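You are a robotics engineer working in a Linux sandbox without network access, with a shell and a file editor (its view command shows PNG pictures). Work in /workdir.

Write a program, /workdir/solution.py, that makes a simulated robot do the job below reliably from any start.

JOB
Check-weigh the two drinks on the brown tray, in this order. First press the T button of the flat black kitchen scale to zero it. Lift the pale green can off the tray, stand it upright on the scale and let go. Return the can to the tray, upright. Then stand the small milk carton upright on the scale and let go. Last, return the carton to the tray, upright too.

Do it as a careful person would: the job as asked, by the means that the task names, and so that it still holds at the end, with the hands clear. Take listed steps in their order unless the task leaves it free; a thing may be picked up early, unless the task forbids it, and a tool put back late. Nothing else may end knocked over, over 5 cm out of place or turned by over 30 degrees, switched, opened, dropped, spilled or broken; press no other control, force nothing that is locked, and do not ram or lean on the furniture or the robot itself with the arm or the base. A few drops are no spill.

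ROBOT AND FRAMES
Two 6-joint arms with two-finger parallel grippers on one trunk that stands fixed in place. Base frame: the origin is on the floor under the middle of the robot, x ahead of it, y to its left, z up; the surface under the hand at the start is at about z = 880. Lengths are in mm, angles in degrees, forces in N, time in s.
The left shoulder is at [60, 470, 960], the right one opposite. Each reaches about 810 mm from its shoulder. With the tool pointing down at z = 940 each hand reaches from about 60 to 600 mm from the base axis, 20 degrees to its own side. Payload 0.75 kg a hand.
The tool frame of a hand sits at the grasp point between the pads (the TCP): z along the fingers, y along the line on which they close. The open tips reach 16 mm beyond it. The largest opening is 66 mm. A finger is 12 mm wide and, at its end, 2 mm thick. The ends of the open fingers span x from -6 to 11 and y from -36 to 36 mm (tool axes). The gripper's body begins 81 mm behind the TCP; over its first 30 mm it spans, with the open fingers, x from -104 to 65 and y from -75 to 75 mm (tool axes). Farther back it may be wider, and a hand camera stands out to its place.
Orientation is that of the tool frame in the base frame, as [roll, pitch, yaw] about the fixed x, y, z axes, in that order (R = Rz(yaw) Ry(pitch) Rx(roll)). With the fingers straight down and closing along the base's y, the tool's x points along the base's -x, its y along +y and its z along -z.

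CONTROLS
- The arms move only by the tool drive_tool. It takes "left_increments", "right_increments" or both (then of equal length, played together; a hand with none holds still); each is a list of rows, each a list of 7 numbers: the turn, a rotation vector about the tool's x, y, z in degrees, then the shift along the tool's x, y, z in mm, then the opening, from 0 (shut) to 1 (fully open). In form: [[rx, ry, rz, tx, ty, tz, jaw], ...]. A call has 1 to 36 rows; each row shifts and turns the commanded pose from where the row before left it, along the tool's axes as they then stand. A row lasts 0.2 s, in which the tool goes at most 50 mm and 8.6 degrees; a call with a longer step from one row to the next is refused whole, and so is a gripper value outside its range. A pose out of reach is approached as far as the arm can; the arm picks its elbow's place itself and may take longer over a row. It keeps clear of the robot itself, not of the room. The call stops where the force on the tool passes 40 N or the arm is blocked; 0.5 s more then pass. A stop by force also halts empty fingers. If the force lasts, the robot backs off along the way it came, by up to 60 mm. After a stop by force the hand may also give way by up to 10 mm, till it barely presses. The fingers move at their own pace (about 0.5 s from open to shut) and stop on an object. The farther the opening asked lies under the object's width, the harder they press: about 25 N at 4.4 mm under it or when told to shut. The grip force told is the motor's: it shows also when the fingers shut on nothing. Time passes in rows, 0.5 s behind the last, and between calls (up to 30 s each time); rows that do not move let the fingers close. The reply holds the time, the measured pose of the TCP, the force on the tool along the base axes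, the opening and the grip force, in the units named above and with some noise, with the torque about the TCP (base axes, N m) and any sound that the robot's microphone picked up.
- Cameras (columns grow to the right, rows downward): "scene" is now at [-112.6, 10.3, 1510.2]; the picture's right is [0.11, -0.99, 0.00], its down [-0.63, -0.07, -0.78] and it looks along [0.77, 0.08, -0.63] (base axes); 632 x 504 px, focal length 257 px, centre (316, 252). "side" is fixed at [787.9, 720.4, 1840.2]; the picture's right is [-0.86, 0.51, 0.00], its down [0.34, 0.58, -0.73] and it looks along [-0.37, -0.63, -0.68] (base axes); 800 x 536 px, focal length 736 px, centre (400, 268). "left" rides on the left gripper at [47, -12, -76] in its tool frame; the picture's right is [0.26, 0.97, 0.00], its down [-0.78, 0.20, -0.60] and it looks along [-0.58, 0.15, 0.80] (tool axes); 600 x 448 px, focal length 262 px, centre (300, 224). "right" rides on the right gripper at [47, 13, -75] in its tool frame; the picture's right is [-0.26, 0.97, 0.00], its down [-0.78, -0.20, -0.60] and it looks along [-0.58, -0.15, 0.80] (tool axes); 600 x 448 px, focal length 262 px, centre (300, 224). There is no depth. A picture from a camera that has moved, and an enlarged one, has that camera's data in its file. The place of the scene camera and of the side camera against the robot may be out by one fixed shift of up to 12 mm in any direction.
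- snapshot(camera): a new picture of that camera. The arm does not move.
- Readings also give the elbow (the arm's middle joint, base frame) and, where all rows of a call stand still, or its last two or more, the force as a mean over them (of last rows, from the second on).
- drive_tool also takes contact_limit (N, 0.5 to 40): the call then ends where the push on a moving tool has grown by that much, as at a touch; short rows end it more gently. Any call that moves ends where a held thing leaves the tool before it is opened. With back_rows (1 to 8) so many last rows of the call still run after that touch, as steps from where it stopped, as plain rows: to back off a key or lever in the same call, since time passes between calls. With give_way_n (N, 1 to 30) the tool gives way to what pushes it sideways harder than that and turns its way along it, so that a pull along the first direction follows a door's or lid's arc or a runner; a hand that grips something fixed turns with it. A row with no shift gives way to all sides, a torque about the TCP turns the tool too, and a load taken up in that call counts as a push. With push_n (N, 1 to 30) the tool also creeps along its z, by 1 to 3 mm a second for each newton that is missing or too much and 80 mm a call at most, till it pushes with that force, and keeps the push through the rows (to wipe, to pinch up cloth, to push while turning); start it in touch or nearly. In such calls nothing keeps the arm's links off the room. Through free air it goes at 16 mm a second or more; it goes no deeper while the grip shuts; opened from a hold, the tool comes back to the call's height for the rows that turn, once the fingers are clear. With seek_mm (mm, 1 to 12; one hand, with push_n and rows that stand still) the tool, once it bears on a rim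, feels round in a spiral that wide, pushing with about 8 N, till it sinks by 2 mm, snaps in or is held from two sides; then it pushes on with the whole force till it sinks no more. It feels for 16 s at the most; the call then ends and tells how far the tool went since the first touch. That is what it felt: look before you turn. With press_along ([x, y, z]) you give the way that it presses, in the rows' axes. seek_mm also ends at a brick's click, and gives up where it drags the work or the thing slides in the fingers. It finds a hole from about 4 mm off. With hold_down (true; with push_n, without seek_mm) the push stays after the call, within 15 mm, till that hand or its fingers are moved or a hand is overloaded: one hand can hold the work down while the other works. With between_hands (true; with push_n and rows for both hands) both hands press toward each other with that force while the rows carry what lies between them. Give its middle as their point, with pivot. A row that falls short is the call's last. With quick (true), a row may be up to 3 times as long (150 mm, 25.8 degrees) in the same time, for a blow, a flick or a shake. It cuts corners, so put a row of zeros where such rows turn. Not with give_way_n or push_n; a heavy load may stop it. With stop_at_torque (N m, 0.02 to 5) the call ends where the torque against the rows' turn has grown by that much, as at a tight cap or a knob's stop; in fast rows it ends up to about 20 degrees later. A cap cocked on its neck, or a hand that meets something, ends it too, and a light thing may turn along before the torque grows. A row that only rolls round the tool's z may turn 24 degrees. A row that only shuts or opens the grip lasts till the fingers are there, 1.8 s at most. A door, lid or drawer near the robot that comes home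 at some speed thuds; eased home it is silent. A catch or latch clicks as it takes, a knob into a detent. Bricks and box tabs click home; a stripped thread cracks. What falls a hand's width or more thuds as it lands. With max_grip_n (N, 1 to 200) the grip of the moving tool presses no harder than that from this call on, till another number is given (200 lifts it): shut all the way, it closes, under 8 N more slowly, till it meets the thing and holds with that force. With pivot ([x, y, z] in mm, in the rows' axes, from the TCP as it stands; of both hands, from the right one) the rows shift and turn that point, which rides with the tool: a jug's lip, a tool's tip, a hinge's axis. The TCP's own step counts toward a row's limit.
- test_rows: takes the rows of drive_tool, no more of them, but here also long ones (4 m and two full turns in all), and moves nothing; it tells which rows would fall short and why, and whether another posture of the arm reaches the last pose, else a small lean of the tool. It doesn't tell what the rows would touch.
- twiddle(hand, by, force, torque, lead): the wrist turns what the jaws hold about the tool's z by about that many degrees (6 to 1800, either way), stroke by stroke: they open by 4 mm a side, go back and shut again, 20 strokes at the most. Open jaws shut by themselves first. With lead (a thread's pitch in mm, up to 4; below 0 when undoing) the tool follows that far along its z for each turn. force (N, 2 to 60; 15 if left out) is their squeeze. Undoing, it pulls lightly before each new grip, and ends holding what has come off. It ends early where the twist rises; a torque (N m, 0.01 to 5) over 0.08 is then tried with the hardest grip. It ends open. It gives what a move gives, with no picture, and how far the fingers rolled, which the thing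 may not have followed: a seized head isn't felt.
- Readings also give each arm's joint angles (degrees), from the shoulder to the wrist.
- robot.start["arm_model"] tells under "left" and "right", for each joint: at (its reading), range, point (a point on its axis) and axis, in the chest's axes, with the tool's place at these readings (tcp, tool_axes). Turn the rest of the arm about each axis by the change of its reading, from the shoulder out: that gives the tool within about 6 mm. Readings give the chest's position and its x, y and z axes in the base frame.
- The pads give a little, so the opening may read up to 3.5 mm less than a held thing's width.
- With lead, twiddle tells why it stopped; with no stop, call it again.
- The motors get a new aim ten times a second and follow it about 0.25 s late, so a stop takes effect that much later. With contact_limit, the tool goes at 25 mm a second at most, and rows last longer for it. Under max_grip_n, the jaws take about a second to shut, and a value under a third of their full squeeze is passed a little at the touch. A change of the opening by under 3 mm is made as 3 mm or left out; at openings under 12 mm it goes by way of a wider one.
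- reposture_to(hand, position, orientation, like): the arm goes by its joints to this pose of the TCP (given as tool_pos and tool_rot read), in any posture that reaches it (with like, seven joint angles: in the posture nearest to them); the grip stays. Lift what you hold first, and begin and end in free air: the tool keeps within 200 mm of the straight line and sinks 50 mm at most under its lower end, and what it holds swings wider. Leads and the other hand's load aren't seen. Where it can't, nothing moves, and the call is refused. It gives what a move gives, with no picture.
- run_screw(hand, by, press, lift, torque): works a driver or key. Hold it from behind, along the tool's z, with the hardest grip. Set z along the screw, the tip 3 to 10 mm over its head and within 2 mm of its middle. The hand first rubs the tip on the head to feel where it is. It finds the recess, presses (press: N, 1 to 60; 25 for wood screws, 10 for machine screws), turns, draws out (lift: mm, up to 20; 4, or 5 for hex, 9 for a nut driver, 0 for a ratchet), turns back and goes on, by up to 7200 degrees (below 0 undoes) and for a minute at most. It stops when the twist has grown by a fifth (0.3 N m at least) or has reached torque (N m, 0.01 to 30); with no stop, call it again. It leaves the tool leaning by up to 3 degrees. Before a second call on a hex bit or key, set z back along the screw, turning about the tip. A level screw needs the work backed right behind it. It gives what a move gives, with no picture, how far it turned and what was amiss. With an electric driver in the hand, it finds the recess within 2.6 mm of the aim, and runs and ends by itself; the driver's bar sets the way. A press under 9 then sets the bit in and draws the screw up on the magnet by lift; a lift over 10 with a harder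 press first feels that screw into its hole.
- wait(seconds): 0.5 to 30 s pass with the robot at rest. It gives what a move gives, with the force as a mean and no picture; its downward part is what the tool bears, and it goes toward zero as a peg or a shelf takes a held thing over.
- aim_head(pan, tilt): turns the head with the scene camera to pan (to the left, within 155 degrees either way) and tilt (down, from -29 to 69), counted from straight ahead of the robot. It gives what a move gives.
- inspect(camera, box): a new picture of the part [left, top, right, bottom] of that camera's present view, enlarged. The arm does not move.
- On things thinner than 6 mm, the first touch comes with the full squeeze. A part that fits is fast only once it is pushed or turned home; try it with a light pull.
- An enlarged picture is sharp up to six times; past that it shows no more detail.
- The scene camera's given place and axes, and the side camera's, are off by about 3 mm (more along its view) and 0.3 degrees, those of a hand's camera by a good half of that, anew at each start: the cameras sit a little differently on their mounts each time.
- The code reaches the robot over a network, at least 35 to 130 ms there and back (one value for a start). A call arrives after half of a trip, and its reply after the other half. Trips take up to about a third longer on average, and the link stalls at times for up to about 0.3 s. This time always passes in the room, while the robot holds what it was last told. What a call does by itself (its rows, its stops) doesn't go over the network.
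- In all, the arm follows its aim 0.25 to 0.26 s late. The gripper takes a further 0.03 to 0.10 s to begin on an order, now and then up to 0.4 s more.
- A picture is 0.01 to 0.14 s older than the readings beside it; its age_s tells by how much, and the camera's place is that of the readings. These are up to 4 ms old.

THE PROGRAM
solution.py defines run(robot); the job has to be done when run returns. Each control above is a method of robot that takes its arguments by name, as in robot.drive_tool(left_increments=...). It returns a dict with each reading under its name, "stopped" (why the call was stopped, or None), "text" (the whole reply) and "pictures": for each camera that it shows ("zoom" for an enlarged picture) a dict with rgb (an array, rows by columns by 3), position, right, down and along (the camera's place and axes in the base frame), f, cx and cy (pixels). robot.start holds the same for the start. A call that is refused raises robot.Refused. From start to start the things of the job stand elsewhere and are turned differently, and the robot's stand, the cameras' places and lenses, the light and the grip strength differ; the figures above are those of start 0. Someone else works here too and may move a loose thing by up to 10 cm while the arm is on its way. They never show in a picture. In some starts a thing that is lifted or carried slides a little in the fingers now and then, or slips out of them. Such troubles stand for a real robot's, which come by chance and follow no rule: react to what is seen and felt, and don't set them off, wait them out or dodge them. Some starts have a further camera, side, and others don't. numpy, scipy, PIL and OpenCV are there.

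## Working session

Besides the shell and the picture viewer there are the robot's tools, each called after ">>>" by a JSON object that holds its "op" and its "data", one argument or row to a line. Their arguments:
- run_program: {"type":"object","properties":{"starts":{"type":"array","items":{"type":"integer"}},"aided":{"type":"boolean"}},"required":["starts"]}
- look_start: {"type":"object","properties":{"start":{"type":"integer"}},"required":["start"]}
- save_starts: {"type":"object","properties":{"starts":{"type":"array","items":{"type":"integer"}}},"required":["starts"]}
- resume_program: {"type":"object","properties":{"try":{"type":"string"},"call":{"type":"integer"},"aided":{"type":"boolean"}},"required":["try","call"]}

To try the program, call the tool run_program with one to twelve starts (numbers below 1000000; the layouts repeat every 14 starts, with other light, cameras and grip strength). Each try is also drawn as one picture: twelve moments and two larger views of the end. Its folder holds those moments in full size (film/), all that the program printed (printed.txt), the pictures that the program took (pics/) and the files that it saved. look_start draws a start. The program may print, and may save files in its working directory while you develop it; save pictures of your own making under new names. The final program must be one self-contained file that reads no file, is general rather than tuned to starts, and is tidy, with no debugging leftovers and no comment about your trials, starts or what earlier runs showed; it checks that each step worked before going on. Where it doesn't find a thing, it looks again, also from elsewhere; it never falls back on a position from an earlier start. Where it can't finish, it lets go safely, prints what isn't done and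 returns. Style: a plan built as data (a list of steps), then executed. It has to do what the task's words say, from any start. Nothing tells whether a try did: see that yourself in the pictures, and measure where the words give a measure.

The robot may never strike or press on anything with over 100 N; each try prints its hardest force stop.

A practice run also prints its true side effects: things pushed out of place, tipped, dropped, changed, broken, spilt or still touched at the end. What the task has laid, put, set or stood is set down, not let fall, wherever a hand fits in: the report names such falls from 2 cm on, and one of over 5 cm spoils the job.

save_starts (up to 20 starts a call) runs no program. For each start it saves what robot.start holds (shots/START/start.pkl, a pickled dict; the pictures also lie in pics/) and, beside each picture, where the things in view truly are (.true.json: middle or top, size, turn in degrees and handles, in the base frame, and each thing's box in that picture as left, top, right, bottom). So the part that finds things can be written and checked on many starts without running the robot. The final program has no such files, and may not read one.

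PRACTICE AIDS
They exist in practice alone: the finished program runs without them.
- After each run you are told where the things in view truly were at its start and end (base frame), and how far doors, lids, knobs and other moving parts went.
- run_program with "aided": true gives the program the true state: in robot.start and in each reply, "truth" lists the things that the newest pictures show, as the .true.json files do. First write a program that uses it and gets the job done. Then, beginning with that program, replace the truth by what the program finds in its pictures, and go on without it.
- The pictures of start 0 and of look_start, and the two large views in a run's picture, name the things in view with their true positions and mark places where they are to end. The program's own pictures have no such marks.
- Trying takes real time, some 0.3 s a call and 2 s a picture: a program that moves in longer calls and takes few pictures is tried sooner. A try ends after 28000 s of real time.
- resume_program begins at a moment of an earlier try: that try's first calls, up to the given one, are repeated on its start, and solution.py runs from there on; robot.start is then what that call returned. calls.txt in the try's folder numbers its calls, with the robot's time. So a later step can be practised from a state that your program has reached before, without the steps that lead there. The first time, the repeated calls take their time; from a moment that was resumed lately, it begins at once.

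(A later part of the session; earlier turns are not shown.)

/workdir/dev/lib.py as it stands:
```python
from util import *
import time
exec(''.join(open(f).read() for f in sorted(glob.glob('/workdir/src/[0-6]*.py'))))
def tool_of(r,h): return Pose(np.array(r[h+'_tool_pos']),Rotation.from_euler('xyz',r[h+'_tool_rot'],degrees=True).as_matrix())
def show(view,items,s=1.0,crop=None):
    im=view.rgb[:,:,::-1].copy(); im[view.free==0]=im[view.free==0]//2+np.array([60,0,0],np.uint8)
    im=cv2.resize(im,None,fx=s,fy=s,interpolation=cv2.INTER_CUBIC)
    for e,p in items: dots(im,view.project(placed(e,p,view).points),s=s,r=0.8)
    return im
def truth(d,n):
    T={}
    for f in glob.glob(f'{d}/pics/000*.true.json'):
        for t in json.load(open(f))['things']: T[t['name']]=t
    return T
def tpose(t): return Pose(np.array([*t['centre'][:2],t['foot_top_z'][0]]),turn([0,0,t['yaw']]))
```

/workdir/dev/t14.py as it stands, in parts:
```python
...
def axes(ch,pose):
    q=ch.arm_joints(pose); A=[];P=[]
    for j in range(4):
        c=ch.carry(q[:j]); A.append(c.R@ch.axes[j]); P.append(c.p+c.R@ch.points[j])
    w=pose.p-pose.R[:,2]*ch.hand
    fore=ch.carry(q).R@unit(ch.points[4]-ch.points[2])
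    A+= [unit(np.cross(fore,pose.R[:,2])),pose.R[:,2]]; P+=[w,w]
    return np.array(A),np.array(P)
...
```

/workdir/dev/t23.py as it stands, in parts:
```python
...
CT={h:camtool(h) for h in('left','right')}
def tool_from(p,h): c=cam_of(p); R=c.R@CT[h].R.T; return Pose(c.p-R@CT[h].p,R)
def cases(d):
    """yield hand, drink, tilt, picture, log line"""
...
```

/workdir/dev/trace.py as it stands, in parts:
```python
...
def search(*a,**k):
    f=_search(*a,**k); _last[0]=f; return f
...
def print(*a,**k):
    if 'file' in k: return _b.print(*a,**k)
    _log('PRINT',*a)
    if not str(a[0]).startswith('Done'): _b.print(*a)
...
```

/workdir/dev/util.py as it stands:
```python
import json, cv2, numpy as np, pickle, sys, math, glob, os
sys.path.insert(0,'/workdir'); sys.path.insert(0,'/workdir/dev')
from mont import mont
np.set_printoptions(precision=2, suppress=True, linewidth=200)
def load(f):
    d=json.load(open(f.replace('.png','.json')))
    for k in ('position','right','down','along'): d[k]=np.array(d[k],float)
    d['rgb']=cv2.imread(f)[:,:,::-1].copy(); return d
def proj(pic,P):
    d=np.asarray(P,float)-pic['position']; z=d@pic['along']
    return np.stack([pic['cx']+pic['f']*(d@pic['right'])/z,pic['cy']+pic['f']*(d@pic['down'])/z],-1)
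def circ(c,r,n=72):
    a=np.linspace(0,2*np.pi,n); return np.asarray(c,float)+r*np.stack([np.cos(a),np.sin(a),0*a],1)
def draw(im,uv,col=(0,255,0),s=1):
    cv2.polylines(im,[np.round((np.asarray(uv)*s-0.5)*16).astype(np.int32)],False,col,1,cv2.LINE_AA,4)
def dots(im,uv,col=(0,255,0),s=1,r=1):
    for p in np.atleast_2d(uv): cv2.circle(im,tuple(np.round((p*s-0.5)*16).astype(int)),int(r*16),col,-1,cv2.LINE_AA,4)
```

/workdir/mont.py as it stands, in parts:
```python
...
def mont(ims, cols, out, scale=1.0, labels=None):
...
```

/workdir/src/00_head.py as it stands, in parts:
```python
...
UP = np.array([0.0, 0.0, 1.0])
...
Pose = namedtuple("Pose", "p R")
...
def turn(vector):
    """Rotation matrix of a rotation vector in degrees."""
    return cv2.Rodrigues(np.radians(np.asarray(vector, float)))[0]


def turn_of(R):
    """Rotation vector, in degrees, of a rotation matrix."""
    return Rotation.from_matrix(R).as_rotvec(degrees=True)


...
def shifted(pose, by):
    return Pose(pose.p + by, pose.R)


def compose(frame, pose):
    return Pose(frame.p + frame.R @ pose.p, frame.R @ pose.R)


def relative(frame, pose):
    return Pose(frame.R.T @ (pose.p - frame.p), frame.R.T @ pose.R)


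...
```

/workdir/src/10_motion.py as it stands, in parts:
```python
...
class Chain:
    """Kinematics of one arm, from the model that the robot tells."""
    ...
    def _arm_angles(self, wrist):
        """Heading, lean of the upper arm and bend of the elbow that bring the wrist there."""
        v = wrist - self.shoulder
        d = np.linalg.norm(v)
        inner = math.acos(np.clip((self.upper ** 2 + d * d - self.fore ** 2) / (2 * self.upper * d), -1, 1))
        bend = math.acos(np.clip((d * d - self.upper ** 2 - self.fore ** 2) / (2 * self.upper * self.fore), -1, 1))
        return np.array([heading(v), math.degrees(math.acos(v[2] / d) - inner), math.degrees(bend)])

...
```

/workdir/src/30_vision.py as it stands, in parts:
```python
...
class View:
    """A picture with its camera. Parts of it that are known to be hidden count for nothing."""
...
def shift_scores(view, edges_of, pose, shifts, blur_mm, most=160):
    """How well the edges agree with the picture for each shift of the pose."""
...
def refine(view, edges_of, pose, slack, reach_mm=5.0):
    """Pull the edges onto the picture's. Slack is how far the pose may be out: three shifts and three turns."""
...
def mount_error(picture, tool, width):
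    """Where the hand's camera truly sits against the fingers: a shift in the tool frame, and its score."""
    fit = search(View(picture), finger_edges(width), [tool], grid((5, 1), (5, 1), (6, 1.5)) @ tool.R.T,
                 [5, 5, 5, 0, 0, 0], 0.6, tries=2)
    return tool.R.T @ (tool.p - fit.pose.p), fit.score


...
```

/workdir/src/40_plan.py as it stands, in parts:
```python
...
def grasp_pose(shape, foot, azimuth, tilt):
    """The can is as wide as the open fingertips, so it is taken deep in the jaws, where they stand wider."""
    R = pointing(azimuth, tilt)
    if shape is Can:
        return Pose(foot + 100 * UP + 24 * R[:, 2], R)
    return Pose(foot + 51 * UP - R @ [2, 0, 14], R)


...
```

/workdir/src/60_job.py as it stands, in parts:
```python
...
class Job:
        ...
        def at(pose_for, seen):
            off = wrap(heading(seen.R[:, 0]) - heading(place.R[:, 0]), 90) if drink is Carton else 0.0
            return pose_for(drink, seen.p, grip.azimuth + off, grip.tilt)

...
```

```bash
cd /workdir && python3 dev/t23.py runs/018_start{82,103,104} 2>&1 | cut -c1-170; grep -h "inhand" runs/018_start10[34]/trace.txt | cut -c1-150
```

```text
can 40 grasp 0.53 0.67 centre [ 8. -0.  2.] tilt [-0. -2. -0.] | true [0. 0. 0.] tilt 0
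can 40 lift 0.55 0.59 centre [ 3. -0. -8.] tilt [-0.  2. -0.] | true [-0. -0.  0.] tilt 0
can 40 1 0.62 0.56 centre [  5.  -0. -23.] tilt [ -1. -18.  -0.] | true [  8.  -8. -19.] tilt 20
can 40 4 0.66 0.56 centre [  5.  -0. -23.] tilt [ -1. -18.  -0.] | true [ 13. -13. -19.] tilt 21
can 55 grasp 0.59 0.61 centre [ 1. -0.  3.] tilt [-1.  1. -0.] | true [0. 0. 0.] tilt 0
can 55 lift 0.59 0.61 centre [3. 0. 4.] tilt [ 0. -0.  0.] | true [-1. -0. -1.] tilt 0
can 55 1 0.61 0.57 centre [-0.  1.  4.] tilt [ 1. -2.  0.] | true [-6. -1. -1.] tilt 2
can 55 4 0.70 0.56 centre [-0.  0.  3.] tilt [ 1. -3.  0.] | true [-8. -3. -2.] tilt 2
can 55 7 0.72 0.56 centre [ 1. -1.  4.] tilt [-1. -4. -0.] | true [-11.  -6.  -1.] tilt 2
can 55 10 0.75 0.56 centre [-1. -0.  2.] tilt [-0. -2. -0.] | true [-13.  -8.  -1.] tilt 2
can 48 grasp 0.65 0.65 centre [ 9. -0.  7.] tilt [ 2. -5. -0.] | true [0. 0. 0.] tilt 0
can 48 lift 0.66 0.59 centre [ 0. -0.  2.] tilt [-1. -1. -0.] | true [-0. -0.  1.] tilt 0
can 48 1 0.62 0.49 centre [  2.   1. -21.] tilt [  1. -12.   0.] | true [  4.   2. -18.] tilt 16
can 48 4 0.60 0.49 centre [ -0.  -1. -19.] tilt [ -0. -11.  -0.] | true [  8.   4. -17.] tilt 16
can 48 7 0.65 0.49 centre [  1.  -0. -19.] tilt [  0. -13.  -0.] | true [  9.   5. -17.] tilt 15
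carton 48 grasp 0.54 0.76 centre [2. 0. 6.] tilt [ 0. -2.  0.] | true [0. 0. 0.] tilt 0
carton 48 10 0.59 0.74 centre [0. 1. 5.] tilt [-0. -4.  0.] | true [ 1. -8. -1.] tilt 0
carton 48 19 0.54 0.73 centre [ 2. -0.  3.] tilt [ 1. -2. -0.] | true [  3. -16.  -4.] tilt 1
carton 48 grasp 0.61 0.74 centre [2. 0. 4.] tilt [ 0. -2.  0.] | true [0. 0. 0.] tilt 0
carton 48 10 0.58 0.75 centre [2. 0. 4.] tilt [ 1. -2.  0.] | true [3. 3. 0.] tilt 1
carton 48 19 0.56 0.75 centre [2. 0. 4.] tilt [ 0. -2.  1.] | true [4. 2. 1.] tilt 1
can 74 grasp 0.68 0.45 centre [-22.  -1.  -6.] tilt [ 0. 22. -0.] | true [0. 0. 0.] tilt 0
can 74 lift 0.71 0.43 centre [-22.  -1.  -7.] tilt [ 0. 22. -0.] | true [-0.  0.  0.] tilt 1
can 74 1 0.63 0.54 centre [-3.  1. -1.] tilt [1. 3. 0.] | true [-1. -1. -0.] tilt 0
can 74 4 0.67 0.58 centre [0. 0. 3.] tilt [ 1.  2. -0.] | true [-0. -3.  0.] tilt 1
can 74 7 0.62 0.56 centre [-9. -1. 14.] tilt [-0. 25. -0.] | true [ 0. -6.  0.] tilt 0
can 74 10 0.57 0.56 centre [-9. -0. 14.] tilt [ 0. 24. -0.] | true [ 1. -8.  1.] tilt 1
can 55 grasp 0.69 0.61 centre [ 1. -0. -0.] tilt [-0. -0. -0.] | true [0. 0. 0.] tilt 0
can 55 lift 0.67 0.62 centre [ 1. -0. -0.] tilt [-0. -0. -0.] | true [-0.  0.  0.] tilt 0
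can 55 1 0.66 0.61 centre [ 2. -0. -0.] tilt [ 0. -3. -0.] | true [ 3.  0. -0.] tilt 4
can 55 4 0.67 0.47 centre [-34.   2.  -5.] tilt [ 0. 29.  1.] | true [4. 2. 0.] tilt 4
can 55 7 0.67 0.61 centre [ 2. -0. -0.] tilt [ 0. -3. -0.] | true [6. 1. 0.] tilt 4
can 55 10 0.63 0.57 centre [1. 0. 0.] tilt [-0. -6.  0.] | true [2. 2. 1.] tilt 7
carton 62 grasp 0.63 0.72 centre [-1.  0.  1.] tilt [-0. -1. -0.] | true [0. 0. 0.] tilt 0
carton 68 grasp 0.66 0.77 centre [1. 0. 4.] tilt [-0. -4.  0.] | true [0. 0. 0.] tilt 0
carton 68 10 0.68 0.77 centre [1. 0. 4.] tilt [-0. -4.  0.] | true [ 0. -2.  1.] tilt 0
carton 68 19 0.64 0.75 centre [ 0. -0.  3.] tilt [-0. -4.  0.] | true [-0. -5.  0.] tilt 0
carton 68 grasp 0.67 0.76 centre [-1.  0.  4.] tilt [ 0. -4. -0.] | true [0. 0. 0.] tilt 0
carton 68 grasp 0.66 0.77 centre [1. 0. 3.] tilt [-1. -2. -0.] | true [0. 0. 0.] tilt 0
carton 68 10 0.68 0.75 centre [ 1. -0.  2.] tilt [-0. -4.  0.] | true [0. 5. 0.] tilt 1
carton 68 19 0.63 0.73 centre [ 3. -0. -1.] tilt [-0. -1. -0.] | true [ 0.  8. -6.] tilt 1
   95 #62    inhand can grasp rel [-22.   16.4 -24. ] low 884.0 tilt 0 w 58.6 8.2 f [-1. -2.  0.]
   98 #64    inhand can lift rel [-22.7  16.3 -24.7] low 923.0 tilt 0 w 58.6 8.0 f [-14. -17.  -6.]
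  100 #66    inhand can 1 rel [-27.6  15.5 -24.8] low 915.0 tilt 2 w 58.0 6.2 f [13. 17. -2.]
  103 #68    inhand can 4 rel [-30.3  13.1 -25.7] low 919.0 tilt 2 w 58.0 6.3 f [12. 16. -1.]
  105 #70    inhand can 7 rel [-33.3  10.3 -25.4] low 920.0 tilt 2 w 58.0 5.9 f [11. 14. -2.]
  107 #72    inhand can 10 rel [-34.7   8.  -25.3] low 920.0 tilt 2 w 58.0 5.8 f [ 9. 11. -2.]
  150 #98    inhand can grasp rel [-29.4  11.4 -23. ] low 898.0 tilt 0 w 59.0 5.7 f [1. 4. 2.]
  152 #100    inhand can lift rel [-29.6  11.2 -22.4] low 918.0 tilt 0 w 59.0 5.9 f [ 8. 10.  2.]
  155 #102    inhand can 1 rel [-25.   13.4 -40.7] low 894.0 tilt 16 w 56.7 5.5 f [-7. -9.  0.]
  157 #104    inhand can 4 rel [-21.9  15.9 -39.9] low 895.0 tilt 16 w 56.7 5.8 f [-12. -17.  -4.]
  160 #106    inhand can 7 rel [-20.7  16.4 -40.4] low 894.0 tilt 15 w 56.7 5.5 f [-17. -24.  -6.]
  213 #137    inhand carton grasp rel [-5.4 -1.2 -9.8] low 884.0 tilt 0 w 56.7 13.0 f [-6.  8. -0.]
  216 #139    inhand carton lift rel [ -6.1  -1.3 -10.2] low 921.0 tilt 0 w 56.7 12.8 f [ 0.  1. -8.]
  218 #141    inhand carton 1 rel [ -5.5  -2.1 -10.6] low 928.0 tilt 1 w 56.7 12.8 f [ 10. -13.  -4.]
  220 #143    inhand carton 4 rel [ -4.9  -3.3 -10.7] low 926.0 tilt 1 w 56.7 13.1 f [  7. -13.  -3.]
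  222 #145    inhand carton 7 rel [ -5.8  -5.7 -10.9] low 925.0 tilt 0 w 56.7 13.0 f [-9. 10. -2.]
  224 #147    inhand carton 10 rel [ -4.8  -9.3 -10.6] low 923.0 tilt 0 w 56.7 13.3 f [-6. 10. -2.]
  227 #149    inhand carton 13 rel [ -4.2 -12.9 -11.1] low 923.0 tilt 0 w 56.7 13.8 f [-7. 14. -3.]
  229 #151    inhand carton 16 rel [ -2.7 -16.6 -13.2] low 918.0 tilt 1 w 56.7 12.9 f [-11.  20.  -6.]
  231 #153    inhand carton 19 rel [ -2.2 -17.3 -13.8] low 921.0 tilt 1 w 56.7 13.4 f [-13.  25.  -6.]
  274 #178    inhand carton grasp rel [ -2.1 -14.6 -11.5] low 898.0 tilt 0 w 56.7 12.9 f [  6. -10.   2.]
  276 #180    inhand carton lift rel [ -1.5 -15.  -11.4] low 926.0 tilt 0 w 56.7 13.2 f [-8. 13. -7.]
  279 #182    inhand carton 1 rel [ -1.6 -14.9 -11.8] low 918.0 tilt 0 w 56.7 12.8 f [ 12. -20.  -4.]
  282 #184    inhand carton 4 rel [ -0.2 -13.7 -11.6] low 918.0 tilt 1 w 56.7 13.1 f [ 12. -16.  -4.]
  284 #186    inhand carton 7 rel [ -0.  -12.9 -11.2] low 922.0 tilt 1 w 56.7 13.4 f [ 10. -12.  -4.]
  286 #188    inhand carton 10 rel [  0.7 -12.  -11.5] low 925.0 tilt 1 w 56.7 13.0 f [  9. -11.  -4.]
  288 #190    inhand carton 13 rel [  0.8 -11.6 -11.4] low 923.0 tilt 0 w 56.7 12.6 f [-9.  8. -2.]
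  291 #192    inhand carton 16 rel [  1.5 -12.4 -10.5] low 923.0 tilt 1 w 56.7 12.5 f [-13.   6.  -3.]
  293 #194    inhand carton 19 rel [  1.8 -12.7 -10.3] low 924.0 tilt 1 w 56.7 13.2 f [-15.   4.  -4.]
   92 #60    inhand can grasp rel [-34.2  -1.6 -34.5] low 884.0 tilt 0 w 57.1 6.9 f [ 3. -4. -1.]
   95 #62    inhand can lift rel [-34.7  -1.6 -34.2] low 914.0 tilt 1 w 57.1 7.0 f [ 4. -6. -2.]
   97 #64    inhand can 1 rel [-34.8  -2.6 -34.6] low 919.0 tilt 0 w 57.1 7.0 f [-11.  13.   1.]
  100 #66    inhand can 4 rel [-34.6  -4.5 -34.2] low 917.0 tilt 1 w 57.1 6.6 f [-12.  15.   0.]
  102 #68    inhand can 7 rel [-33.8  -7.3 -34.1] low 920.0 tilt 0 w 57.1 6.7 f [-11.  18.   2.]
  105 #70    inhand can 10 rel [-33.2  -9.1 -33.7] low 917.0 tilt 1 w 57.1 6.8 f [-11.  22.   2.]
  150 #97    inhand can grasp rel [-24.4   5.1 -28.8] low 898.0 tilt 0 w 58.3 8.6 f [-0. -1.  1.]
  152 #99    inhand can lift rel [-24.5   5.1 -28.6] low 914.0 tilt 0 w 58.3 8.1 f [ 3.  4. -1.]
  155 #101    inhand can 1 rel [-21.4   5.3 -29. ] low 914.0 tilt 4 w 58.2 9.3 f [ -8. -12.   0.]
  158 #103    inhand can 4 rel [-20.1   6.7 -28.7] low 914.0 tilt 4 w 58.2 9.0 f [ -9. -15.  -0.]
  160 #105    inhand can 7 rel [-18.3   6.4 -28.4] low 915.0 tilt 4 w 58.2 9.4 f [-12. -21.  -4.]
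  162 #107    inhand can 10 rel [-21.9   6.6 -28. ] low 915.0 tilt 7 w 57.5 7.0 f [-13. -24.  -4.]
  206 #132    inhand carton grasp rel [  0.2  -2.  -12.3] low 884.0 tilt 0 w 56.8 13.1 f [ 2. -1.  2.]
  209 #134    inhand carton lift rel [  0.6  -1.2 -12.7] low 913.0 tilt 1 w 56.8 13.4 f [ 2. -2. -7.]
  240 #152    inhand carton grasp rel [ 3.6 -1.2 -6.5] low 884.0 tilt 0 w 56.8 13.0 f [-1.  2.  0.]
  242 #154    inhand carton lift rel [ 3.  -0.9 -6.6] low 919.0 tilt 0 w 56.8 12.8 f [ 1. -2. -6.]
  245 #156    inhand carton 1 rel [ 3.3 -1.8 -6.4] low 923.0 tilt 0 w 56.8 13.3 f [ 10. -10.  -7.]
  247 #158    inhand carton 4 rel [ 3.7 -2.4 -6.3] low 924.0 tilt 1 w 56.8 13.6 f [  8. -12.  -8.]
  249 #160    inhand carton 7 rel [ 3.6 -3.3 -6.2] low 926.0 tilt 1 w 56.8 13.2 f [-7.  9. -0.]
  251 #162    inhand carton 10 rel [ 4.1 -3.2 -5.9] low 924.0 tilt 0 w 56.8 13.4 f [-7. 11.  0.]
  253 #164    inhand carton 13 rel [ 3.9 -4.1 -5.5] low 922.0 tilt 1 w 56.8 12.7 f [-7. 11.  0.]
  256 #166    inhand carton 16 rel [ 3.7 -5.3 -5.9] low 924.0 tilt 0 w 56.8 13.2 f [-8. 13. -0.]
  258 #168    inhand carton 19 rel [ 3.3 -5.8 -6.2] low 924.0 tilt 0 w 56.8 13.7 f [-9. 15.  1.]
  261 #170    inhand carton 22 rel [ 3.  -8.3 -7.5] low 923.0 tilt 0 w 56.8 13.0 f [-11.  23.   1.]
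  262 #172    inhand carton 25 rel [ 3.  -8.2 -7.7] low 923.0 tilt 0 w 56.8 12.9 f [-11.  24.  -1.]
  311 #200    inhand carton grasp rel [ 1.2 -7.9 -5.7] low 899.0 tilt 0 w 56.8 13.3 f [-2.  6. -0.]
  314 #202    inhand carton lift rel [ 0.9 -7.7 -6. ] low 923.0 tilt 1 w 56.8 13.4 f [  9. -14.  -5.]
  358 #227    inhand carton grasp rel [ 3.7 -8.  -7.9] low 898.0 tilt 0 w 56.8 13.2 f [-0.  2. -0.]
  360 #229    inhand carton lift rel [ 3.3 -7.6 -7. ] low 921.0 tilt 0 w 56.8 12.7 f [-7. 13. -4.]
  363 #231    inhand carton 1 rel [ 3.4 -6.3 -7.6] low 919.0 tilt 1 w 56.8 13.1 f [ 12. -19.  -9.]
  365 #233    inhand carton 4 rel [ 3.3 -5.1 -6.8] low 921.0 tilt 1 w 56.8 13.3 f [ 10. -16. -10.]
  368 #235    inhand carton 7 rel [ 3.5 -4.  -7. ] low 920.0 tilt 1 w 56.8 12.8 f [  7. -13.  -9.]
  370 #237    inhand carton 10 rel [ 3.7 -3.2 -7.4] low 922.0 tilt 1 w 56.8 13.0 f [  6. -14.  -9.]
  372 #239    inhand carton 13 rel [ 3.  -1.8 -8.1] low 922.0 tilt 1 w 56.8 12.8 f [  6. -13.  -9.]
  374 #241    inhand carton 16 rel [ 3.7 -0.7 -7.8] low 922.0 tilt 1 w 56.8 13.0 f [-6. 10. -1.]
  376 #243    inhand carton 19 rel [  3.9  -0.3 -14.3] low 916.0 tilt 1 w 56.8 13.1 f [-7.  9. -0.]
```

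View /workdir/v/a.png

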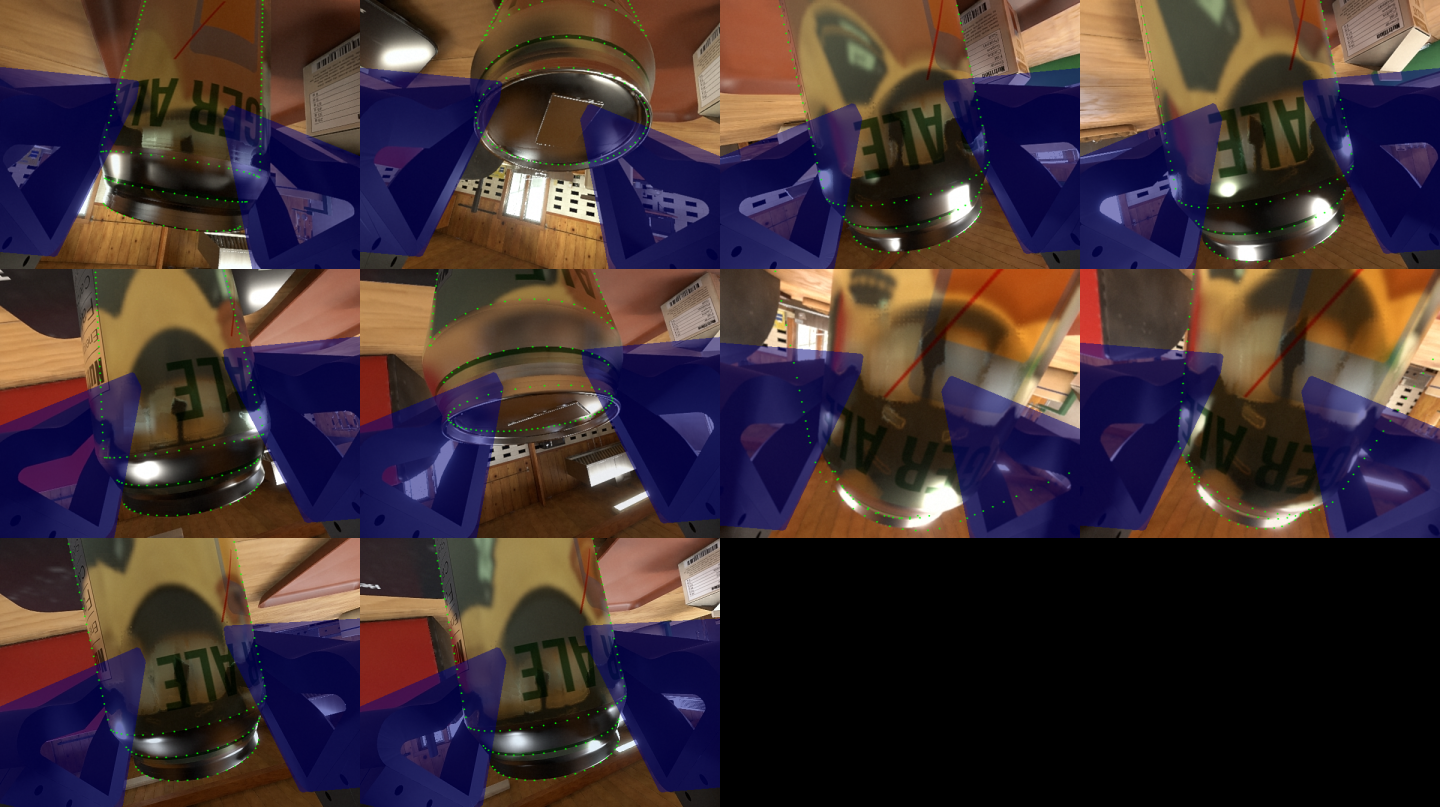

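```bash
cd /workdir && cat > dev/t24.py <<'EOF'
from t23 import *
def tview2(f,h,m):
    p=load(f); t=tool_from(p,h); v=View(p,t.R@m); c=relative(t,Pose(v.eye,v.axes.T)); v.eye,v.axes=c.p,c.R.T; return v
PIN=np.array([0.,0,-18])
def cands(v,dr,held):
    up=held.R[:,2]; out=np.cross([0,1,0],up)
    guesses=[Pose(PIN+R@(held.p-PIN),R@held.R) for R in (turn([0,a,0]) for a in range(-24,25,4))]
    shifts=np.array([a*out-b*up for a in range(-12,13,2) for b in range(-6,41,2)])
    sc=np.array([shift_scores(v,dr.edges,g,shifts,1.0) for g in guesses])
    fits=[refine(v,dr.edges,held,[4,1.5,4,2,4,2],2.5)]
    for _ in range(6):
        a,b=np.unravel_index(sc.argmax(),sc.shape)
        fits.append(refine(v,dr.edges,shifted(guesses[a],shifts[b]),[4,1.5,4,2,4,2],2.0))
        sc[max(a-2,0):a+3,np.linalg.norm(shifts-shifts[b],axis=1)<7]=-1
    return fits
def desc(fit,dr,tilt):
    g=compose(grasp_pose(dr,np.zeros(3),0,tilt),fit.pose); c=(g.p+(g.R[:,2]-UP)*dr.height/2)
    return '%.2f/%.2f(%+.0f %+.0f %+.0f°)'%(*fit[1:],c[0],c[2],turn_of(g.R)[1])
if __name__=='__main__':
  ims=[]
  for d in sys.argv[1:]:
    M={h:mount_error(load(f'{d}/pics/000_{h}.png'),tool_from(load(f'{d}/pics/000_{h}.png'),h),66)[0] for h in CT}
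    for h,dr,tilt,f,l in cases(d):
        v=tview2(f,h,M[h])
        nom=relative(grasp_pose(dr,np.zeros(3),0,tilt),Pose(np.zeros(3),np.eye(3)))
        tag=l.split('inhand')[1].split()[1]
        if dr is Carton and tag not in('grasp','19'): continue
        t0=time.time(); fits=cands(v,dr,nom); fs=sorted(fits[1:],key=lambda f:-f.score)
        print(dr.name,tilt,tag,'loc',desc(fits[0],dr,tilt),'|',*[desc(f,dr,tilt) for f in fs[:4]],'|',re.search(r'tilt \d+',l)[0],'%.1fs'%(time.time()-t0))
        if dr is Can and tag in('grasp','1'): ims.append(show(v,[(dr.edges,fs[0].pose)]))
  mont(ims[:12],4,'v/a.png',0.7)
EOF
python3 dev/t24.py runs/018_start{82,103,104} 2>&1 | cut -c1-190
```

```text
can 40 grasp loc 0.57/0.82(+3 +1 -1°) | 0.51/0.79(+3 -8 +6°) 0.50/0.87(+8 +3 -2°) 0.39/0.88(+8 -4 -8°) 0.33/0.76(-5 -6 +23°) | tilt 0 0.2s
can 40 lift loc 0.59/0.82(+3 +1 -1°) | 0.50/0.79(+3 -8 +6°) 0.49/0.85(+6 +2 -0°) 0.43/0.87(+7 -4 -8°) 0.36/0.76(-4 -5 +23°) | tilt 0 0.2s
can 40 1 loc 0.08/0.80(+1 +0 +1°) | 0.72/0.72(+6 -20 -21°) 0.47/0.80(+15 -23 -24°) 0.33/0.95(+24 -19 -24°) 0.30/0.70(+3 -32 -9°) | tilt 20 0.2s
can 40 4 loc 0.23/0.80(+1 -0 -1°) | 0.52/0.79(+14 -23 -24°) 0.35/0.71(+6 -33 -11°) 0.33/0.76(+0 -13 +23°) 0.28/0.66(-20 -18 +27°) | tilt 21 0.2s
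can 55 grasp loc 0.60/0.77(+1 +3 -0°) | 0.57/0.77(+1 +3 +0°) 0.38/0.76(-11 +13 +26°) 0.34/0.81(+7 +9 +12°) 0.28/0.80(-1 +10 +24°) | tilt 0 0.2s
can 55 lift loc 0.60/0.77(+1 +3 -0°) | 0.55/0.77(+1 +3 +0°) 0.38/0.75(-13 +11 +26°) 0.34/0.76(+4 -2 +7°) 0.32/0.81(+7 +7 +10°) | tilt 0 0.2s
can 55 1 loc 0.23/0.75(-0 +0 -0°) | 0.57/0.76(-0 +3 -3°) 0.36/0.77(-2 +7 +7°) 0.33/0.73(-1 -5 +9°) 0.26/0.73(-7 -4 +20°) | tilt 2 0.2s
can 55 4 loc 0.41/0.74(-0 -1 -3°) | 0.62/0.76(-0 +4 -2°) 0.45/0.72(+0 -4 -4°) 0.41/0.74(-9 +4 +13°) 0.40/0.79(+2 +6 +6°) | tilt 2 0.2s
can 55 7 loc 0.29/0.74(-1 +0 +1°) | 0.67/0.75(-0 +3 -3°) 0.51/0.75(-6 +3 +6°) 0.50/0.73(+1 -3 -5°) 0.47/0.77(-2 +5 +5°) | tilt 2 0.2s
can 55 10 loc 0.27/0.74(-1 +0 +0°) | 0.69/0.75(-1 +2 -2°) 0.43/0.73(-1 -4 +1°) 0.42/0.76(-3 +5 +6°) 0.37/0.79(+8 +1 -4°) | tilt 2 0.2s
can 48 grasp loc 0.60/0.78(+0 +2 -1°) | 0.61/0.78(+0 +2 +1°) 0.52/0.85(+11 +6 +0°) 0.50/0.76(+0 -5 +4°) 0.44/0.79(+7 -2 -8°) | tilt 0 0.2s
can 48 lift loc 0.61/0.78(+0 +2 -1°) | 0.56/0.78(+1 +3 +2°) 0.53/0.85(+11 +6 +0°) 0.50/0.76(+1 -5 +4°) 0.43/0.80(+7 -2 -9°) | tilt 0 0.2s
can 48 1 loc 0.06/0.76(-1 +0 -0°) | 0.67/0.71(+3 -16 -17°) 0.50/0.71(+3 -22 -12°) 0.43/0.78(+7 -13 -10°) 0.32/0.69(-11 -15 +25°) | tilt 16 0.2s
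can 48 4 loc 0.10/0.78(+1 +1 -3°) | 0.66/0.71(+3 -16 -16°) 0.51/0.77(+4 -14 -8°) 0.47/0.72(+5 -21 -13°) 0.42/0.72(+0 -13 +5°) | tilt 16 0.2s
can 48 7 loc 0.08/0.76(-1 -1 +1°) | 0.71/0.72(+2 -16 -15°) 0.49/0.78(+7 -14 -8°) 0.38/0.81(+8 -8 -16°) 0.37/0.72(+0 -13 +7°) | tilt 15 0.2s
carton 48 grasp loc 0.44/0.94(+2 +4 -2°) | 0.55/0.96(+3 +6 -3°) 0.37/0.97(+0 +4 -17°) 0.35/0.93(+8 -0 +8°) 0.35/0.89(+2 -4 -5°) | tilt 0 0.1s
carton 48 19 loc 0.49/0.92(+1 +2 -4°) | 0.55/0.92(+2 +3 -2°) 0.48/0.94(+3 +4 +1°) 0.36/0.85(+3 -10 +1°) 0.35/0.95(+0 +1 -16°) | tilt 1 0.1s
carton 48 grasp loc 0.49/0.92(+1 +2 -3°) | 0.61/0.94(+2 +4 -2°) 0.35/0.89(+5 -2 +9°) 0.35/0.86(+2 -8 -1°) 0.35/0.73(+3 -35 +5°) | tilt 0 0.2s
carton 48 19 loc 0.42/0.92(+2 +2 -3°) | 0.54/0.94(+2 +4 -3°) 0.33/0.73(+3 -36 +5°) 0.31/0.88(+2 -5 -5°) 0.31/0.91(+6 -2 +8°) | tilt 1 0.2s
can 74 grasp loc 0.64/0.72(-0 +1 +0°) | 0.59/0.75(+3 +5 -1°) 0.47/0.66(-9 -3 +9°) 0.44/0.56(-23 -6 +20°) 0.36/0.70(-6 +2 +11°) | tilt 0 0.2s
can 74 lift loc 0.66/0.72(-0 +1 +0°) | 0.60/0.74(+2 +3 -1°) 0.40/0.76(+0 +9 +12°) 0.39/0.57(-23 -5 +21°) 0.38/0.70(-6 +2 +10°) | tilt 1 0.2s
can 74 1 loc 0.67/0.72(-0 +1 +0°) | 0.67/0.72(-0 +1 +0°) 0.62/0.75(+1 +6 +7°) 0.61/0.69(-5 +1 +11°) 0.57/0.77(+6 +6 -3°) | tilt 0 0.2s
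can 74 4 loc 0.62/0.72(-0 +1 +0°) | 0.62/0.72(-0 +1 +0°) 0.54/0.73(+5 -1 -9°) 0.54/0.56(-27 -11 +24°) 0.53/0.70(-6 +2 +11°) | tilt 1 0.2s
can 74 7 loc 0.65/0.71(-1 +1 +1°) | 0.63/0.75(+3 +3 -3°) 0.55/0.56(-26 -10 +24°) 0.54/0.71(-4 +1 +10°) 0.49/0.70(-10 +6 +20°) | tilt 0 0.2s
can 74 10 loc 0.62/0.72(-0 +0 +0°) | 0.59/0.76(+4 +6 -2°) 0.49/0.77(+3 +8 +8°) 0.45/0.72(-1 +0 +6°) 0.44/0.70(-10 +5 +21°) | tilt 1 0.2s
can 55 grasp loc 0.63/0.78(+1 -0 -0°) | 0.63/0.78(+1 -0 -0°) 0.57/0.83(+8 +4 -0°) 0.50/0.83(+4 +8 +11°) 0.46/0.80(+8 -4 -1°) | tilt 0 0.2s
can 55 lift loc 0.62/0.78(+1 -0 -0°) | 0.61/0.78(+1 -0 -0°) 0.54/0.83(+8 +4 -1°) 0.51/0.83(+5 +8 +11°) 0.44/0.81(+1 +5 +13°) | tilt 0 0.2s
can 55 1 loc 0.59/0.78(+2 -1 -2°) | 0.65/0.78(+2 -1 -4°) 0.60/0.84(+9 +4 -6°) 0.48/0.79(-3 +2 +11°) 0.47/0.78(+5 -6 +3°) | tilt 4 0.2s
can 55 4 loc 0.58/0.79(+2 -0 -3°) | 0.58/0.78(+2 -0 -3°) 0.54/0.83(+8 +3 -6°) 0.43/0.83(+7 +7 +8°) 0.37/0.77(+5 -8 +12°) | tilt 4 0.2s
can 55 7 loc 0.64/0.79(+2 -0 -3°) | 0.64/0.79(+2 -0 -3°) 0.59/0.84(+9 +4 -5°) 0.47/0.81(+11 -3 -3°) 0.36/0.83(+6 +7 +12°) | tilt 4 0.2s
can 55 10 loc 0.55/0.77(-0 -1 -3°) | 0.56/0.78(+1 +0 -5°) 0.47/0.85(+9 +5 -11°) 0.42/0.74(+0 -8 -1°) 0.40/0.81(+2 +5 +5°) | tilt 7 0.2s
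carton 62 grasp loc 0.63/0.89(-1 +1 -1°) | 0.63/0.89(-1 +1 -1°) 0.51/0.91(+1 +2 +2°) 0.40/0.87(-2 -2 -7°) 0.37/0.88(+2 -11 +24°) | tilt 0 0.2s
carton 68 grasp loc 0.62/0.92(+1 +3 -3°) | 0.65/0.93(+1 +4 -4°) 0.44/0.91(+4 -3 +22°) 0.44/0.91(+2 +1 -15°) 0.44/0.98(+6 +8 -3°) | tilt 0 0.2s
carton 68 19 loc 0.62/0.92(+1 +3 -3°) | 0.59/0.93(+1 +4 -4°) 0.47/0.98(+6 +8 -3°) 0.42/0.91(+2 +1 -15°) 0.38/0.91(+4 -3 +22°) | tilt 0 0.2s
carton 68 grasp loc 0.20/0.90(+0 +0 -1°) | 0.63/0.92(-1 +4 -4°) 0.50/0.98(+5 +9 -3°) 0.45/0.92(+1 -4 +27°) 0.43/0.90(-0 +1 -15°) | tilt 0 0.2s
carton 68 grasp loc 0.63/0.91(+1 +2 -4°) | 0.63/0.93(+2 +4 -1°) 0.62/0.91(+1 +2 -4°) 0.41/0.89(+3 -6 +24°) 0.39/0.88(-0 -1 -11°) | tilt 0 0.1s
carton 68 19 loc 0.61/0.89(+3 -1 -1°) | 0.62/0.89(+3 -1 -1°) 0.49/0.91(+3 +0 +1°) 0.41/0.87(+3 -5 -16°) 0.36/0.88(+6 -6 +7°) | tilt 1 0.1s
```

View /workdir/v/a.png

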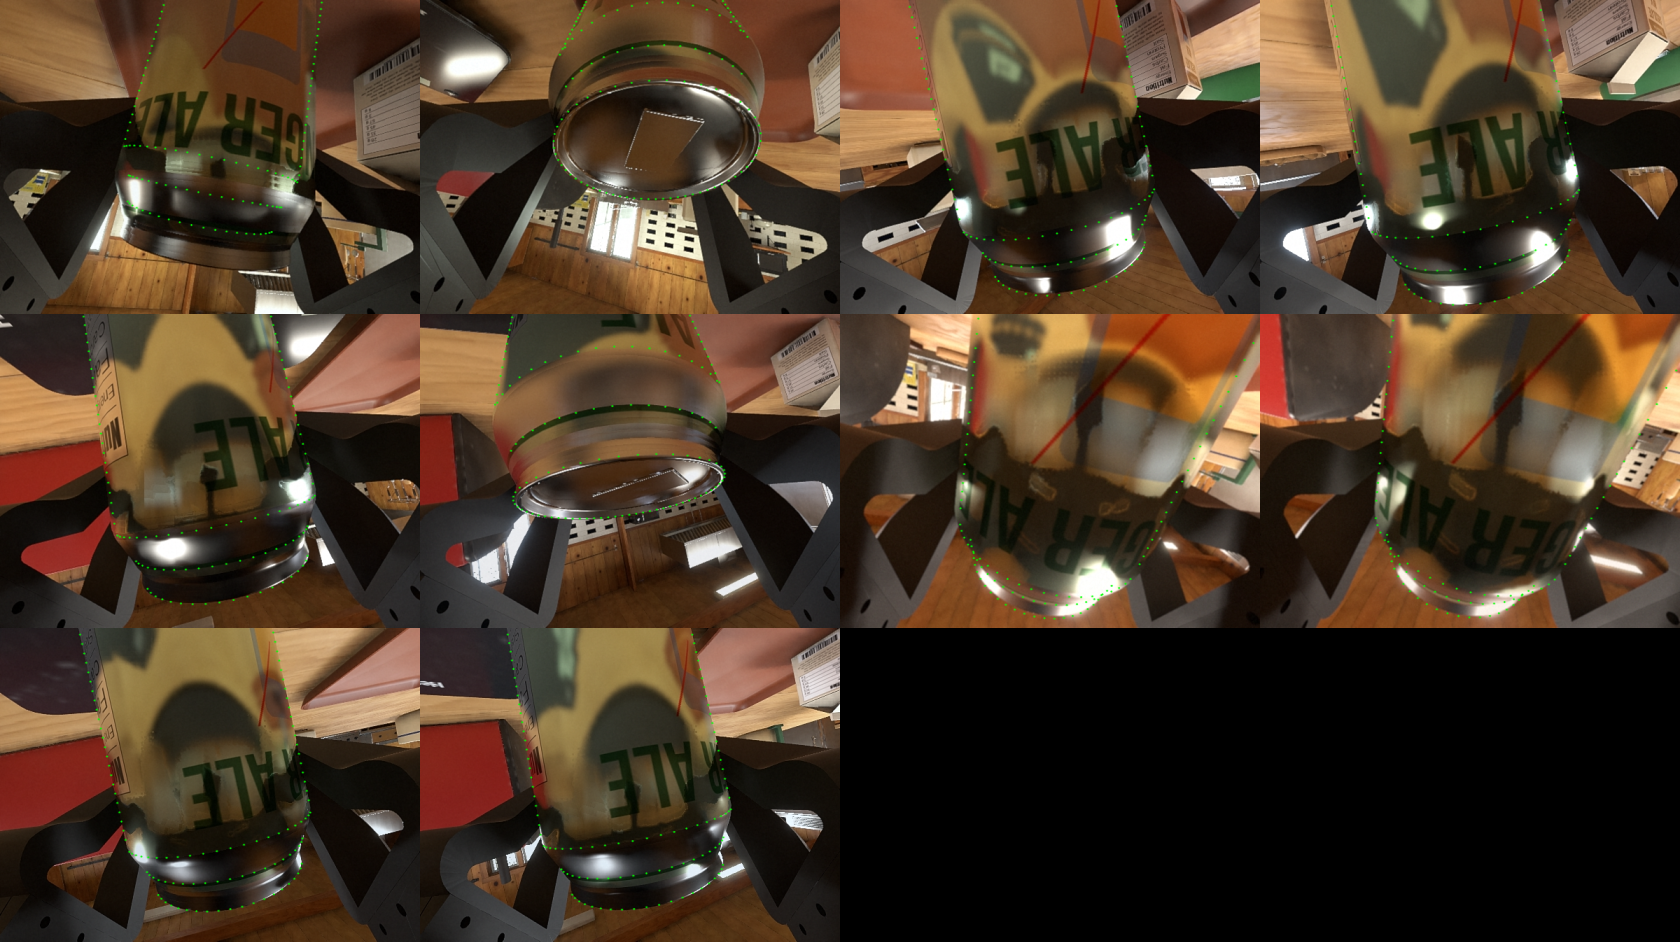

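```bash
cd /workdir && for d in runs/015_start100 runs/015_start104 runs/015_start109 runs/018_start104; do echo $d; grep -B6 -A3 "stopped" $d/trace.txt | cut -c1-260 | head -24; done; python3 -c "
import sys; sys.path.insert(0,'dev')
from lib import *
st=pickle.load(open('shots/0/start.pkl','rb')); c=Chain(st,'left'); print(c.upper,c.fore,c.hand,c.rest,c.at,c.range)
for s in (560,575,585,594,600): print(s,c._arm_angles(c.shoulder+[s,0,0]), c.at[2]+c._arm_angles(c.shoulder+[s,0,0])[2]-c.rest[2])
"; grep -n "20[0-4]" runs/018_start104/calls.txt | cut -c1-400 | head
```

```text
runs/015_start100
  273 #150   sight left carton 0.68 0.40 vs exp [-0.6  0.6  0.3] yaw 136.4 
  275 #151   trim [-62.2   0.7 -24.5] [-0.4  0.1 -0.3] [ 62.  50.   0.  42. -38.  27.  44.]
  278 #152      follow l J1.0 out 567 dq [-0.1  2.5  8.2] err q [-0.24, 0.04, -0.03] cmd [-0.05, -1.32, -0.3] err [ 2.1  1.4 -0.8] learnt [-0.06, -0.61]
  281 #153   jaws left 0.5 14 -> 56.8 12.8 at [-0.6  2.5  0.8] [-0.1  0.2 -0.3]
  283 #154      follow l J0.5 out 573 dq [ 0.4  0.5 -5.4] err q [0.34, -0.36, 0.62] cmd [0.04, -2.06, -0.75] err [-4.  -1.   0.1] learnt [-0.06, -0.32]
  284 #155    !! drive_tool stops so far: 1, the hardest at 40 N
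  284 #155    !! drive_tool stopped in row 3 (left hand): the force on the tool passed its limit at 40 N (the readings are from after the stop); the commanded pose is now the measured one
  284 #155 PRINT Trying again: the left arm was stopped: stopped in row 3 (left hand): the force on the tool passed its limit at 40 N (the readings are from after the stop); the commanded pose is now the measured one.
  287 #156    !! drive_tool stops so far: 1, the hardest at 40 N
  287 #156     sink z 955.8 f 6.0
  288 #157    !! drive_tool stops so far: 1, the hardest at 40 N
runs/015_start104
  294 #164   sight left carton 0.65 0.53 vs exp [ 0.  -0.1  0.1] yaw -34.0 
  294 #164   trim [-52.8   0.4 -28.6] [-1.4  0.2 -0.7] [ 63.  51.   0.  38. -40.  44.  52.]
  298 #165      follow l J1.0 out 568 dq [-0.4  1.   9.8] err q [-0.1, 0.1, 0.47] cmd [-0.02, -1.37, -0.65] err [ 0.4  1.1 -4.4] learnt [-0.11, -0.71]
  301 #166   jaws left 0.5 14 -> 56.9 12.8 at [0.3 1.2 4.4] [-0.   0.3 -0. ]
  303 #167      follow l J0.5 out 573 dq [ 1.2  0.8 -7. ] err q [-0.0, -0.32, -0.07] cmd [0.02, -2.11, -1.27] err [-0.2 -0.5  4.8] learnt [-0.11, -0.46]
  304 #168    !! drive_tool stops so far: 1, the hardest at 40 N
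  304 #168    !! drive_tool stopped in row 3 (left hand): the force on the tool passed its limit at 40 N (the readings are from after the stop); the commanded pose is now the measured one
  304 #168 PRINT Trying again: the left arm was stopped: stopped in row 3 (left hand): the force on the tool passed its limit at 40 N (the readings are from after the stop); the commanded pose is now the measured one.
  306 #169    !! drive_tool stops so far: 1, the hardest at 40 N
  306 #169     sink z 953.9 f 2.9
  308 #170    !! drive_tool stops so far: 1, the hardest at 40 N
--
  340 #187      follow l J1.0 out 564 dq [-0.1  1.3  9.3] err q [-0.03, 0.42, -0.26] cmd [0.03, -1.3, -0.42] err [ 0.4  0.7 -4.6] learnt [0.0, -0.94]
  342 #188    !! drive_tool stops so far: 1, the hardest at 40 N
  342 #188   jaws left 0.5 14 -> 56.9 12.6 at [0.  0.8 4.6] [-0.3  0.5  0.1]
  344 #189    !! drive_tool stops so far: 1, the hardest at 40 N
  344 #189      follow l J0.5 out 570 dq [ 0.9  0.2 -5.7] err q [-0.01, -0.18, -0.13] cmd [0.05, -2.16, -0.75] err [-0.2  0.   2.5] learnt [0.0, -0.8]
  345 #190    !! drive_tool stops so far: 2, the hardest at 40 N
  345 #190    !! drive_tool stopped in row 3 (left hand): the force on the tool passed its limit at 40 N (the readings are from after the stop); the commanded pose is now the measured one
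  345 #190 PRINT Trying again: the left arm was stopped: stopped in row 3 (left hand): the force on the tool passed its limit at 40 N (the readings are from after the stop); the commanded pose is now the measured one.
  348 #191    !! drive_tool stops so far: 2, the hardest at 40 N
  348 #191     sink z 953.1 f 4.9
  349 #192    !! drive_tool stops so far: 2, the hardest at 40 N
runs/015_start109
  250 #142   sight left carton 0.58 0.49 vs exp [ 0.4  0.6 -0.3] yaw -42.1 
  250 #142   trim [-51.9   0.1 -35.2] [ 0.1  0.  -0.1] [ 62.  46.   0.  41. -24.  39.  28.]
  254 #143      follow l J1.0 out 557 dq [ 0.1  1.  10.1] err q [-0.05, -0.21, 0.35] cmd [0.02, -1.61, -0.47] err [-0.   0.6  0.4] learnt [-0.4, -0.65]
  256 #144   jaws left 0.5 14 -> 56.9 13.5 at [ 0.4  0.4 -0.4] [ 0.1 -0.1 -0.2]
  258 #145      follow l J0.5 out 561 dq [ 0.6  0.8 -5.8] err q [0.08, -0.34, -0.85] cmd [0.04, -2.22, -1.06] err [-0.5 -0.7  9.1] learnt [-0.4, -0.37]
  259 #146    !! drive_tool stops so far: 1, the hardest at 40 N
  259 #146    !! drive_tool stopped in row 3 (left hand): the force on the tool passed its limit at 40 N (the readings are from after the stop); the commanded pose is now the measured one
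  259 #146 PRINT Trying again: the left arm was stopped: stopped in row 3 (left hand): the force on the tool passed its limit at 40 N (the readings are from after the stop); the commanded pose is now the measured one.
  262 #147    !! drive_tool stops so far: 1, the hardest at 40 N
  262 #147     sink z 961.3 f 3.9
  263 #148    !! drive_tool stops so far: 1, the hardest at 40 N
--
  296 #166      follow l J1.0 out 551 dq [-0.1  0.7 10. ] err q [-0.13, -0.34, 0.37] cmd [-0.11, -1.5, -0.04] err [1.1 2.6 0.7] learnt [0.0, -0.73]
  298 #167    !! drive_tool stops so far: 1, the hardest at 40 N
  298 #167   jaws left 0.5 14 -> 56.9 13.0 at [ 1.   2.6 -0.7] [-0.3  0.2 -0.3]
  300 #168    !! drive_tool stops so far: 1, the hardest at 40 N
  300 #168      follow l J0.5 out 557 dq [ 1.1  1.3 -6.7] err q [-0.28, -0.24, 0.07] cmd [-0.06, -2.06, -0.63] err [1.4 1.6 1.3] learnt [0.0, -0.54]
  301 #169    !! drive_tool stops so far: 2, the hardest at 40 N
  301 #169    !! drive_tool stopped in row 3 (left hand): the force on the tool passed its limit at 40 N (the readings are from after the stop); the commanded pose is now the measured one
  301 #169 PRINT Trying again: the left arm was stopped: stopped in row 3 (left hand): the force on the tool passed its limit at 40 N (the readings are from after the stop); the commanded pose is now the measured one.
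  304 #170    !! drive_tool stops so far: 2, the hardest at 40 N
  304 #170     sink z 960.7 f 6.5
  305 #171    !! drive_tool stops so far: 2, the hardest at 40 N
runs/018_start104
  200 #129   trim [-54.5  -1.  -27.3] [-1.1  0.2 -0.7] [ 36.  10.   0. 110. -80.  36. 103.]
  204 #130      follow l J1.0 out 366 dq [-0.4  6.1  5.2] err q [-0.06, -0.07, -0.34] cmd [0.12, -1.05, -0.11] err [ 1.  -0.6  1.6] learnt [-0.38, -0.71]
  206 #131   jaws left 0.5 14 -> 56.8 13.1 at [-1.  -0.7 -1.6] [ 0.1  0.1 -0.3]
  206 #132    inhand carton grasp rel [  0.2  -2.  -12.3] low 884.0 tilt 0 w 56.8 13.1 f [ 2. -1.  2.]
  209 #133      follow l J0.5 out 367 dq [ 0.2 -4.3 -2.2] err q [0.03, 0.56, -0.08] cmd [0.15, -1.52, -0.36] err [-0.3 -1.4 -5.7] learnt [-0.82, -0.71]
  209 #134    inhand carton lift rel [  0.6  -1.2 -12.7] low 913.0 tilt 1 w 56.8 13.4 f [ 2. -2. -7.]
  212 #135    !! drive_tool stopped in row 7 (left hand): the held thing left the tool; the commanded pose is now the measured one
  212 #135 PRINT Trying again: the left arm was stopped: stopped in row 7 (left hand): the held thing left the tool; the commanded pose is now the measured one.
  213 #136   jaws left 1.0 200 -> 66.0 0.2 
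  216 #137      follow l J1.0 out 304 dq [ 0.2 -7.8 -6.3] err q [0.05, -0.74, 0.21] cmd [0.13, -1.15, 0.06] err [-1.8  0.6  4. ] learnt [-0.34, -0.71]
  221 #142 survey tray [538. 169.] 0 0.60/1.00 | scale [ 491. -176.] -103 0.66/0.33 | carton [490. 236.] 4 0.61/1.00 true [482. 235. 884.] yaw -87 tilt 0 | can [456. 109.] 0 0.68/1.00 true [446. 109. 884.] yaw -91 tilt 0
--
  305 #197   trim [-60.8  -0.4 -26.2] [-0.1 -0.  -0.1] [ 59.  51.   0.  41. -32.  28.  40.]
  308 #198      follow l J1.0 out 571 dq [-0.1  3.1  6.8] err q [-0.04, 0.11, 0.29] cmd [0.03, -1.31, -1.0] err [-0.   0.6 -3.6] learnt [-0.15, -0.57]
  311 #199   jaws left 0.5 14 -> 56.8 13.3 at [0.5 0.5 3.6] [-0.   0.3  0.1]
  311 #200    inhand carton grasp rel [ 1.2 -7.9 -5.7] low 899.0 tilt 0 w 56.8 13.3 f [-2.  6. -0.]
  314 #201      follow l J0.5 out 573 dq [ 0.6 -0.8 -3.4] err q [0.04, 0.49, -0.44] cmd [0.04, -2.08, -1.57] err [ 0.8 -0.7 -2.1] learnt [-0.54, -0.57]
  314 #202    inhand carton lift rel [ 0.9 -7.7 -6. ] low 923.0 tilt 1 w 56.8 13.4 f [  9. -14.  -5.]
  315 #203    !! drive_tool stopped in row 4 (left hand): the force on the tool passed its limit at 40 N (the readings are from after the stop); the commanded pose is now the measured one
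  315 #203 PRINT Trying again: the left arm was stopped: stopped in row 4 (left hand): the force on the tool passed its limit at 40 N (the readings are from after the stop); the commanded pose is now the measured one.
  317 #204     sink z 958.6 f 2.9
  319 #205     sink z 958.1 f 2.7
  320 #206     sink z 955.7 f 2.8
305.89192535926793 300.0379475999662 199.80653142477595 [-60.14  27.59  45.31] [ 60.14  16.37  56.53  -0.05 107.56  60.15] [[-175.  175.]
 [-104.   70.]
 [   2.  178.]
 [-175.  175.]
 [-105.  126.]
 [-175.  175.]]
560 [ 0.   67.78 44.91] 56.12462624889668
575 [ 0.   71.8  36.77] 47.99148325324774
585 [ 0.   75.05 30.21] 41.42604728508214
594 [ 0.   78.72 22.78] 33.995990975673685
600 [ 0.   82.06 16.05] 27.263823259553455
130:130 203.6 s drive_tool
200:200 311.1 s snapshot
201:201 313.5 s drive_tool
202:202 313.6 s snapshot
203:203 314.8 s drive_tool
204:204 317.2 s drive_tool
```

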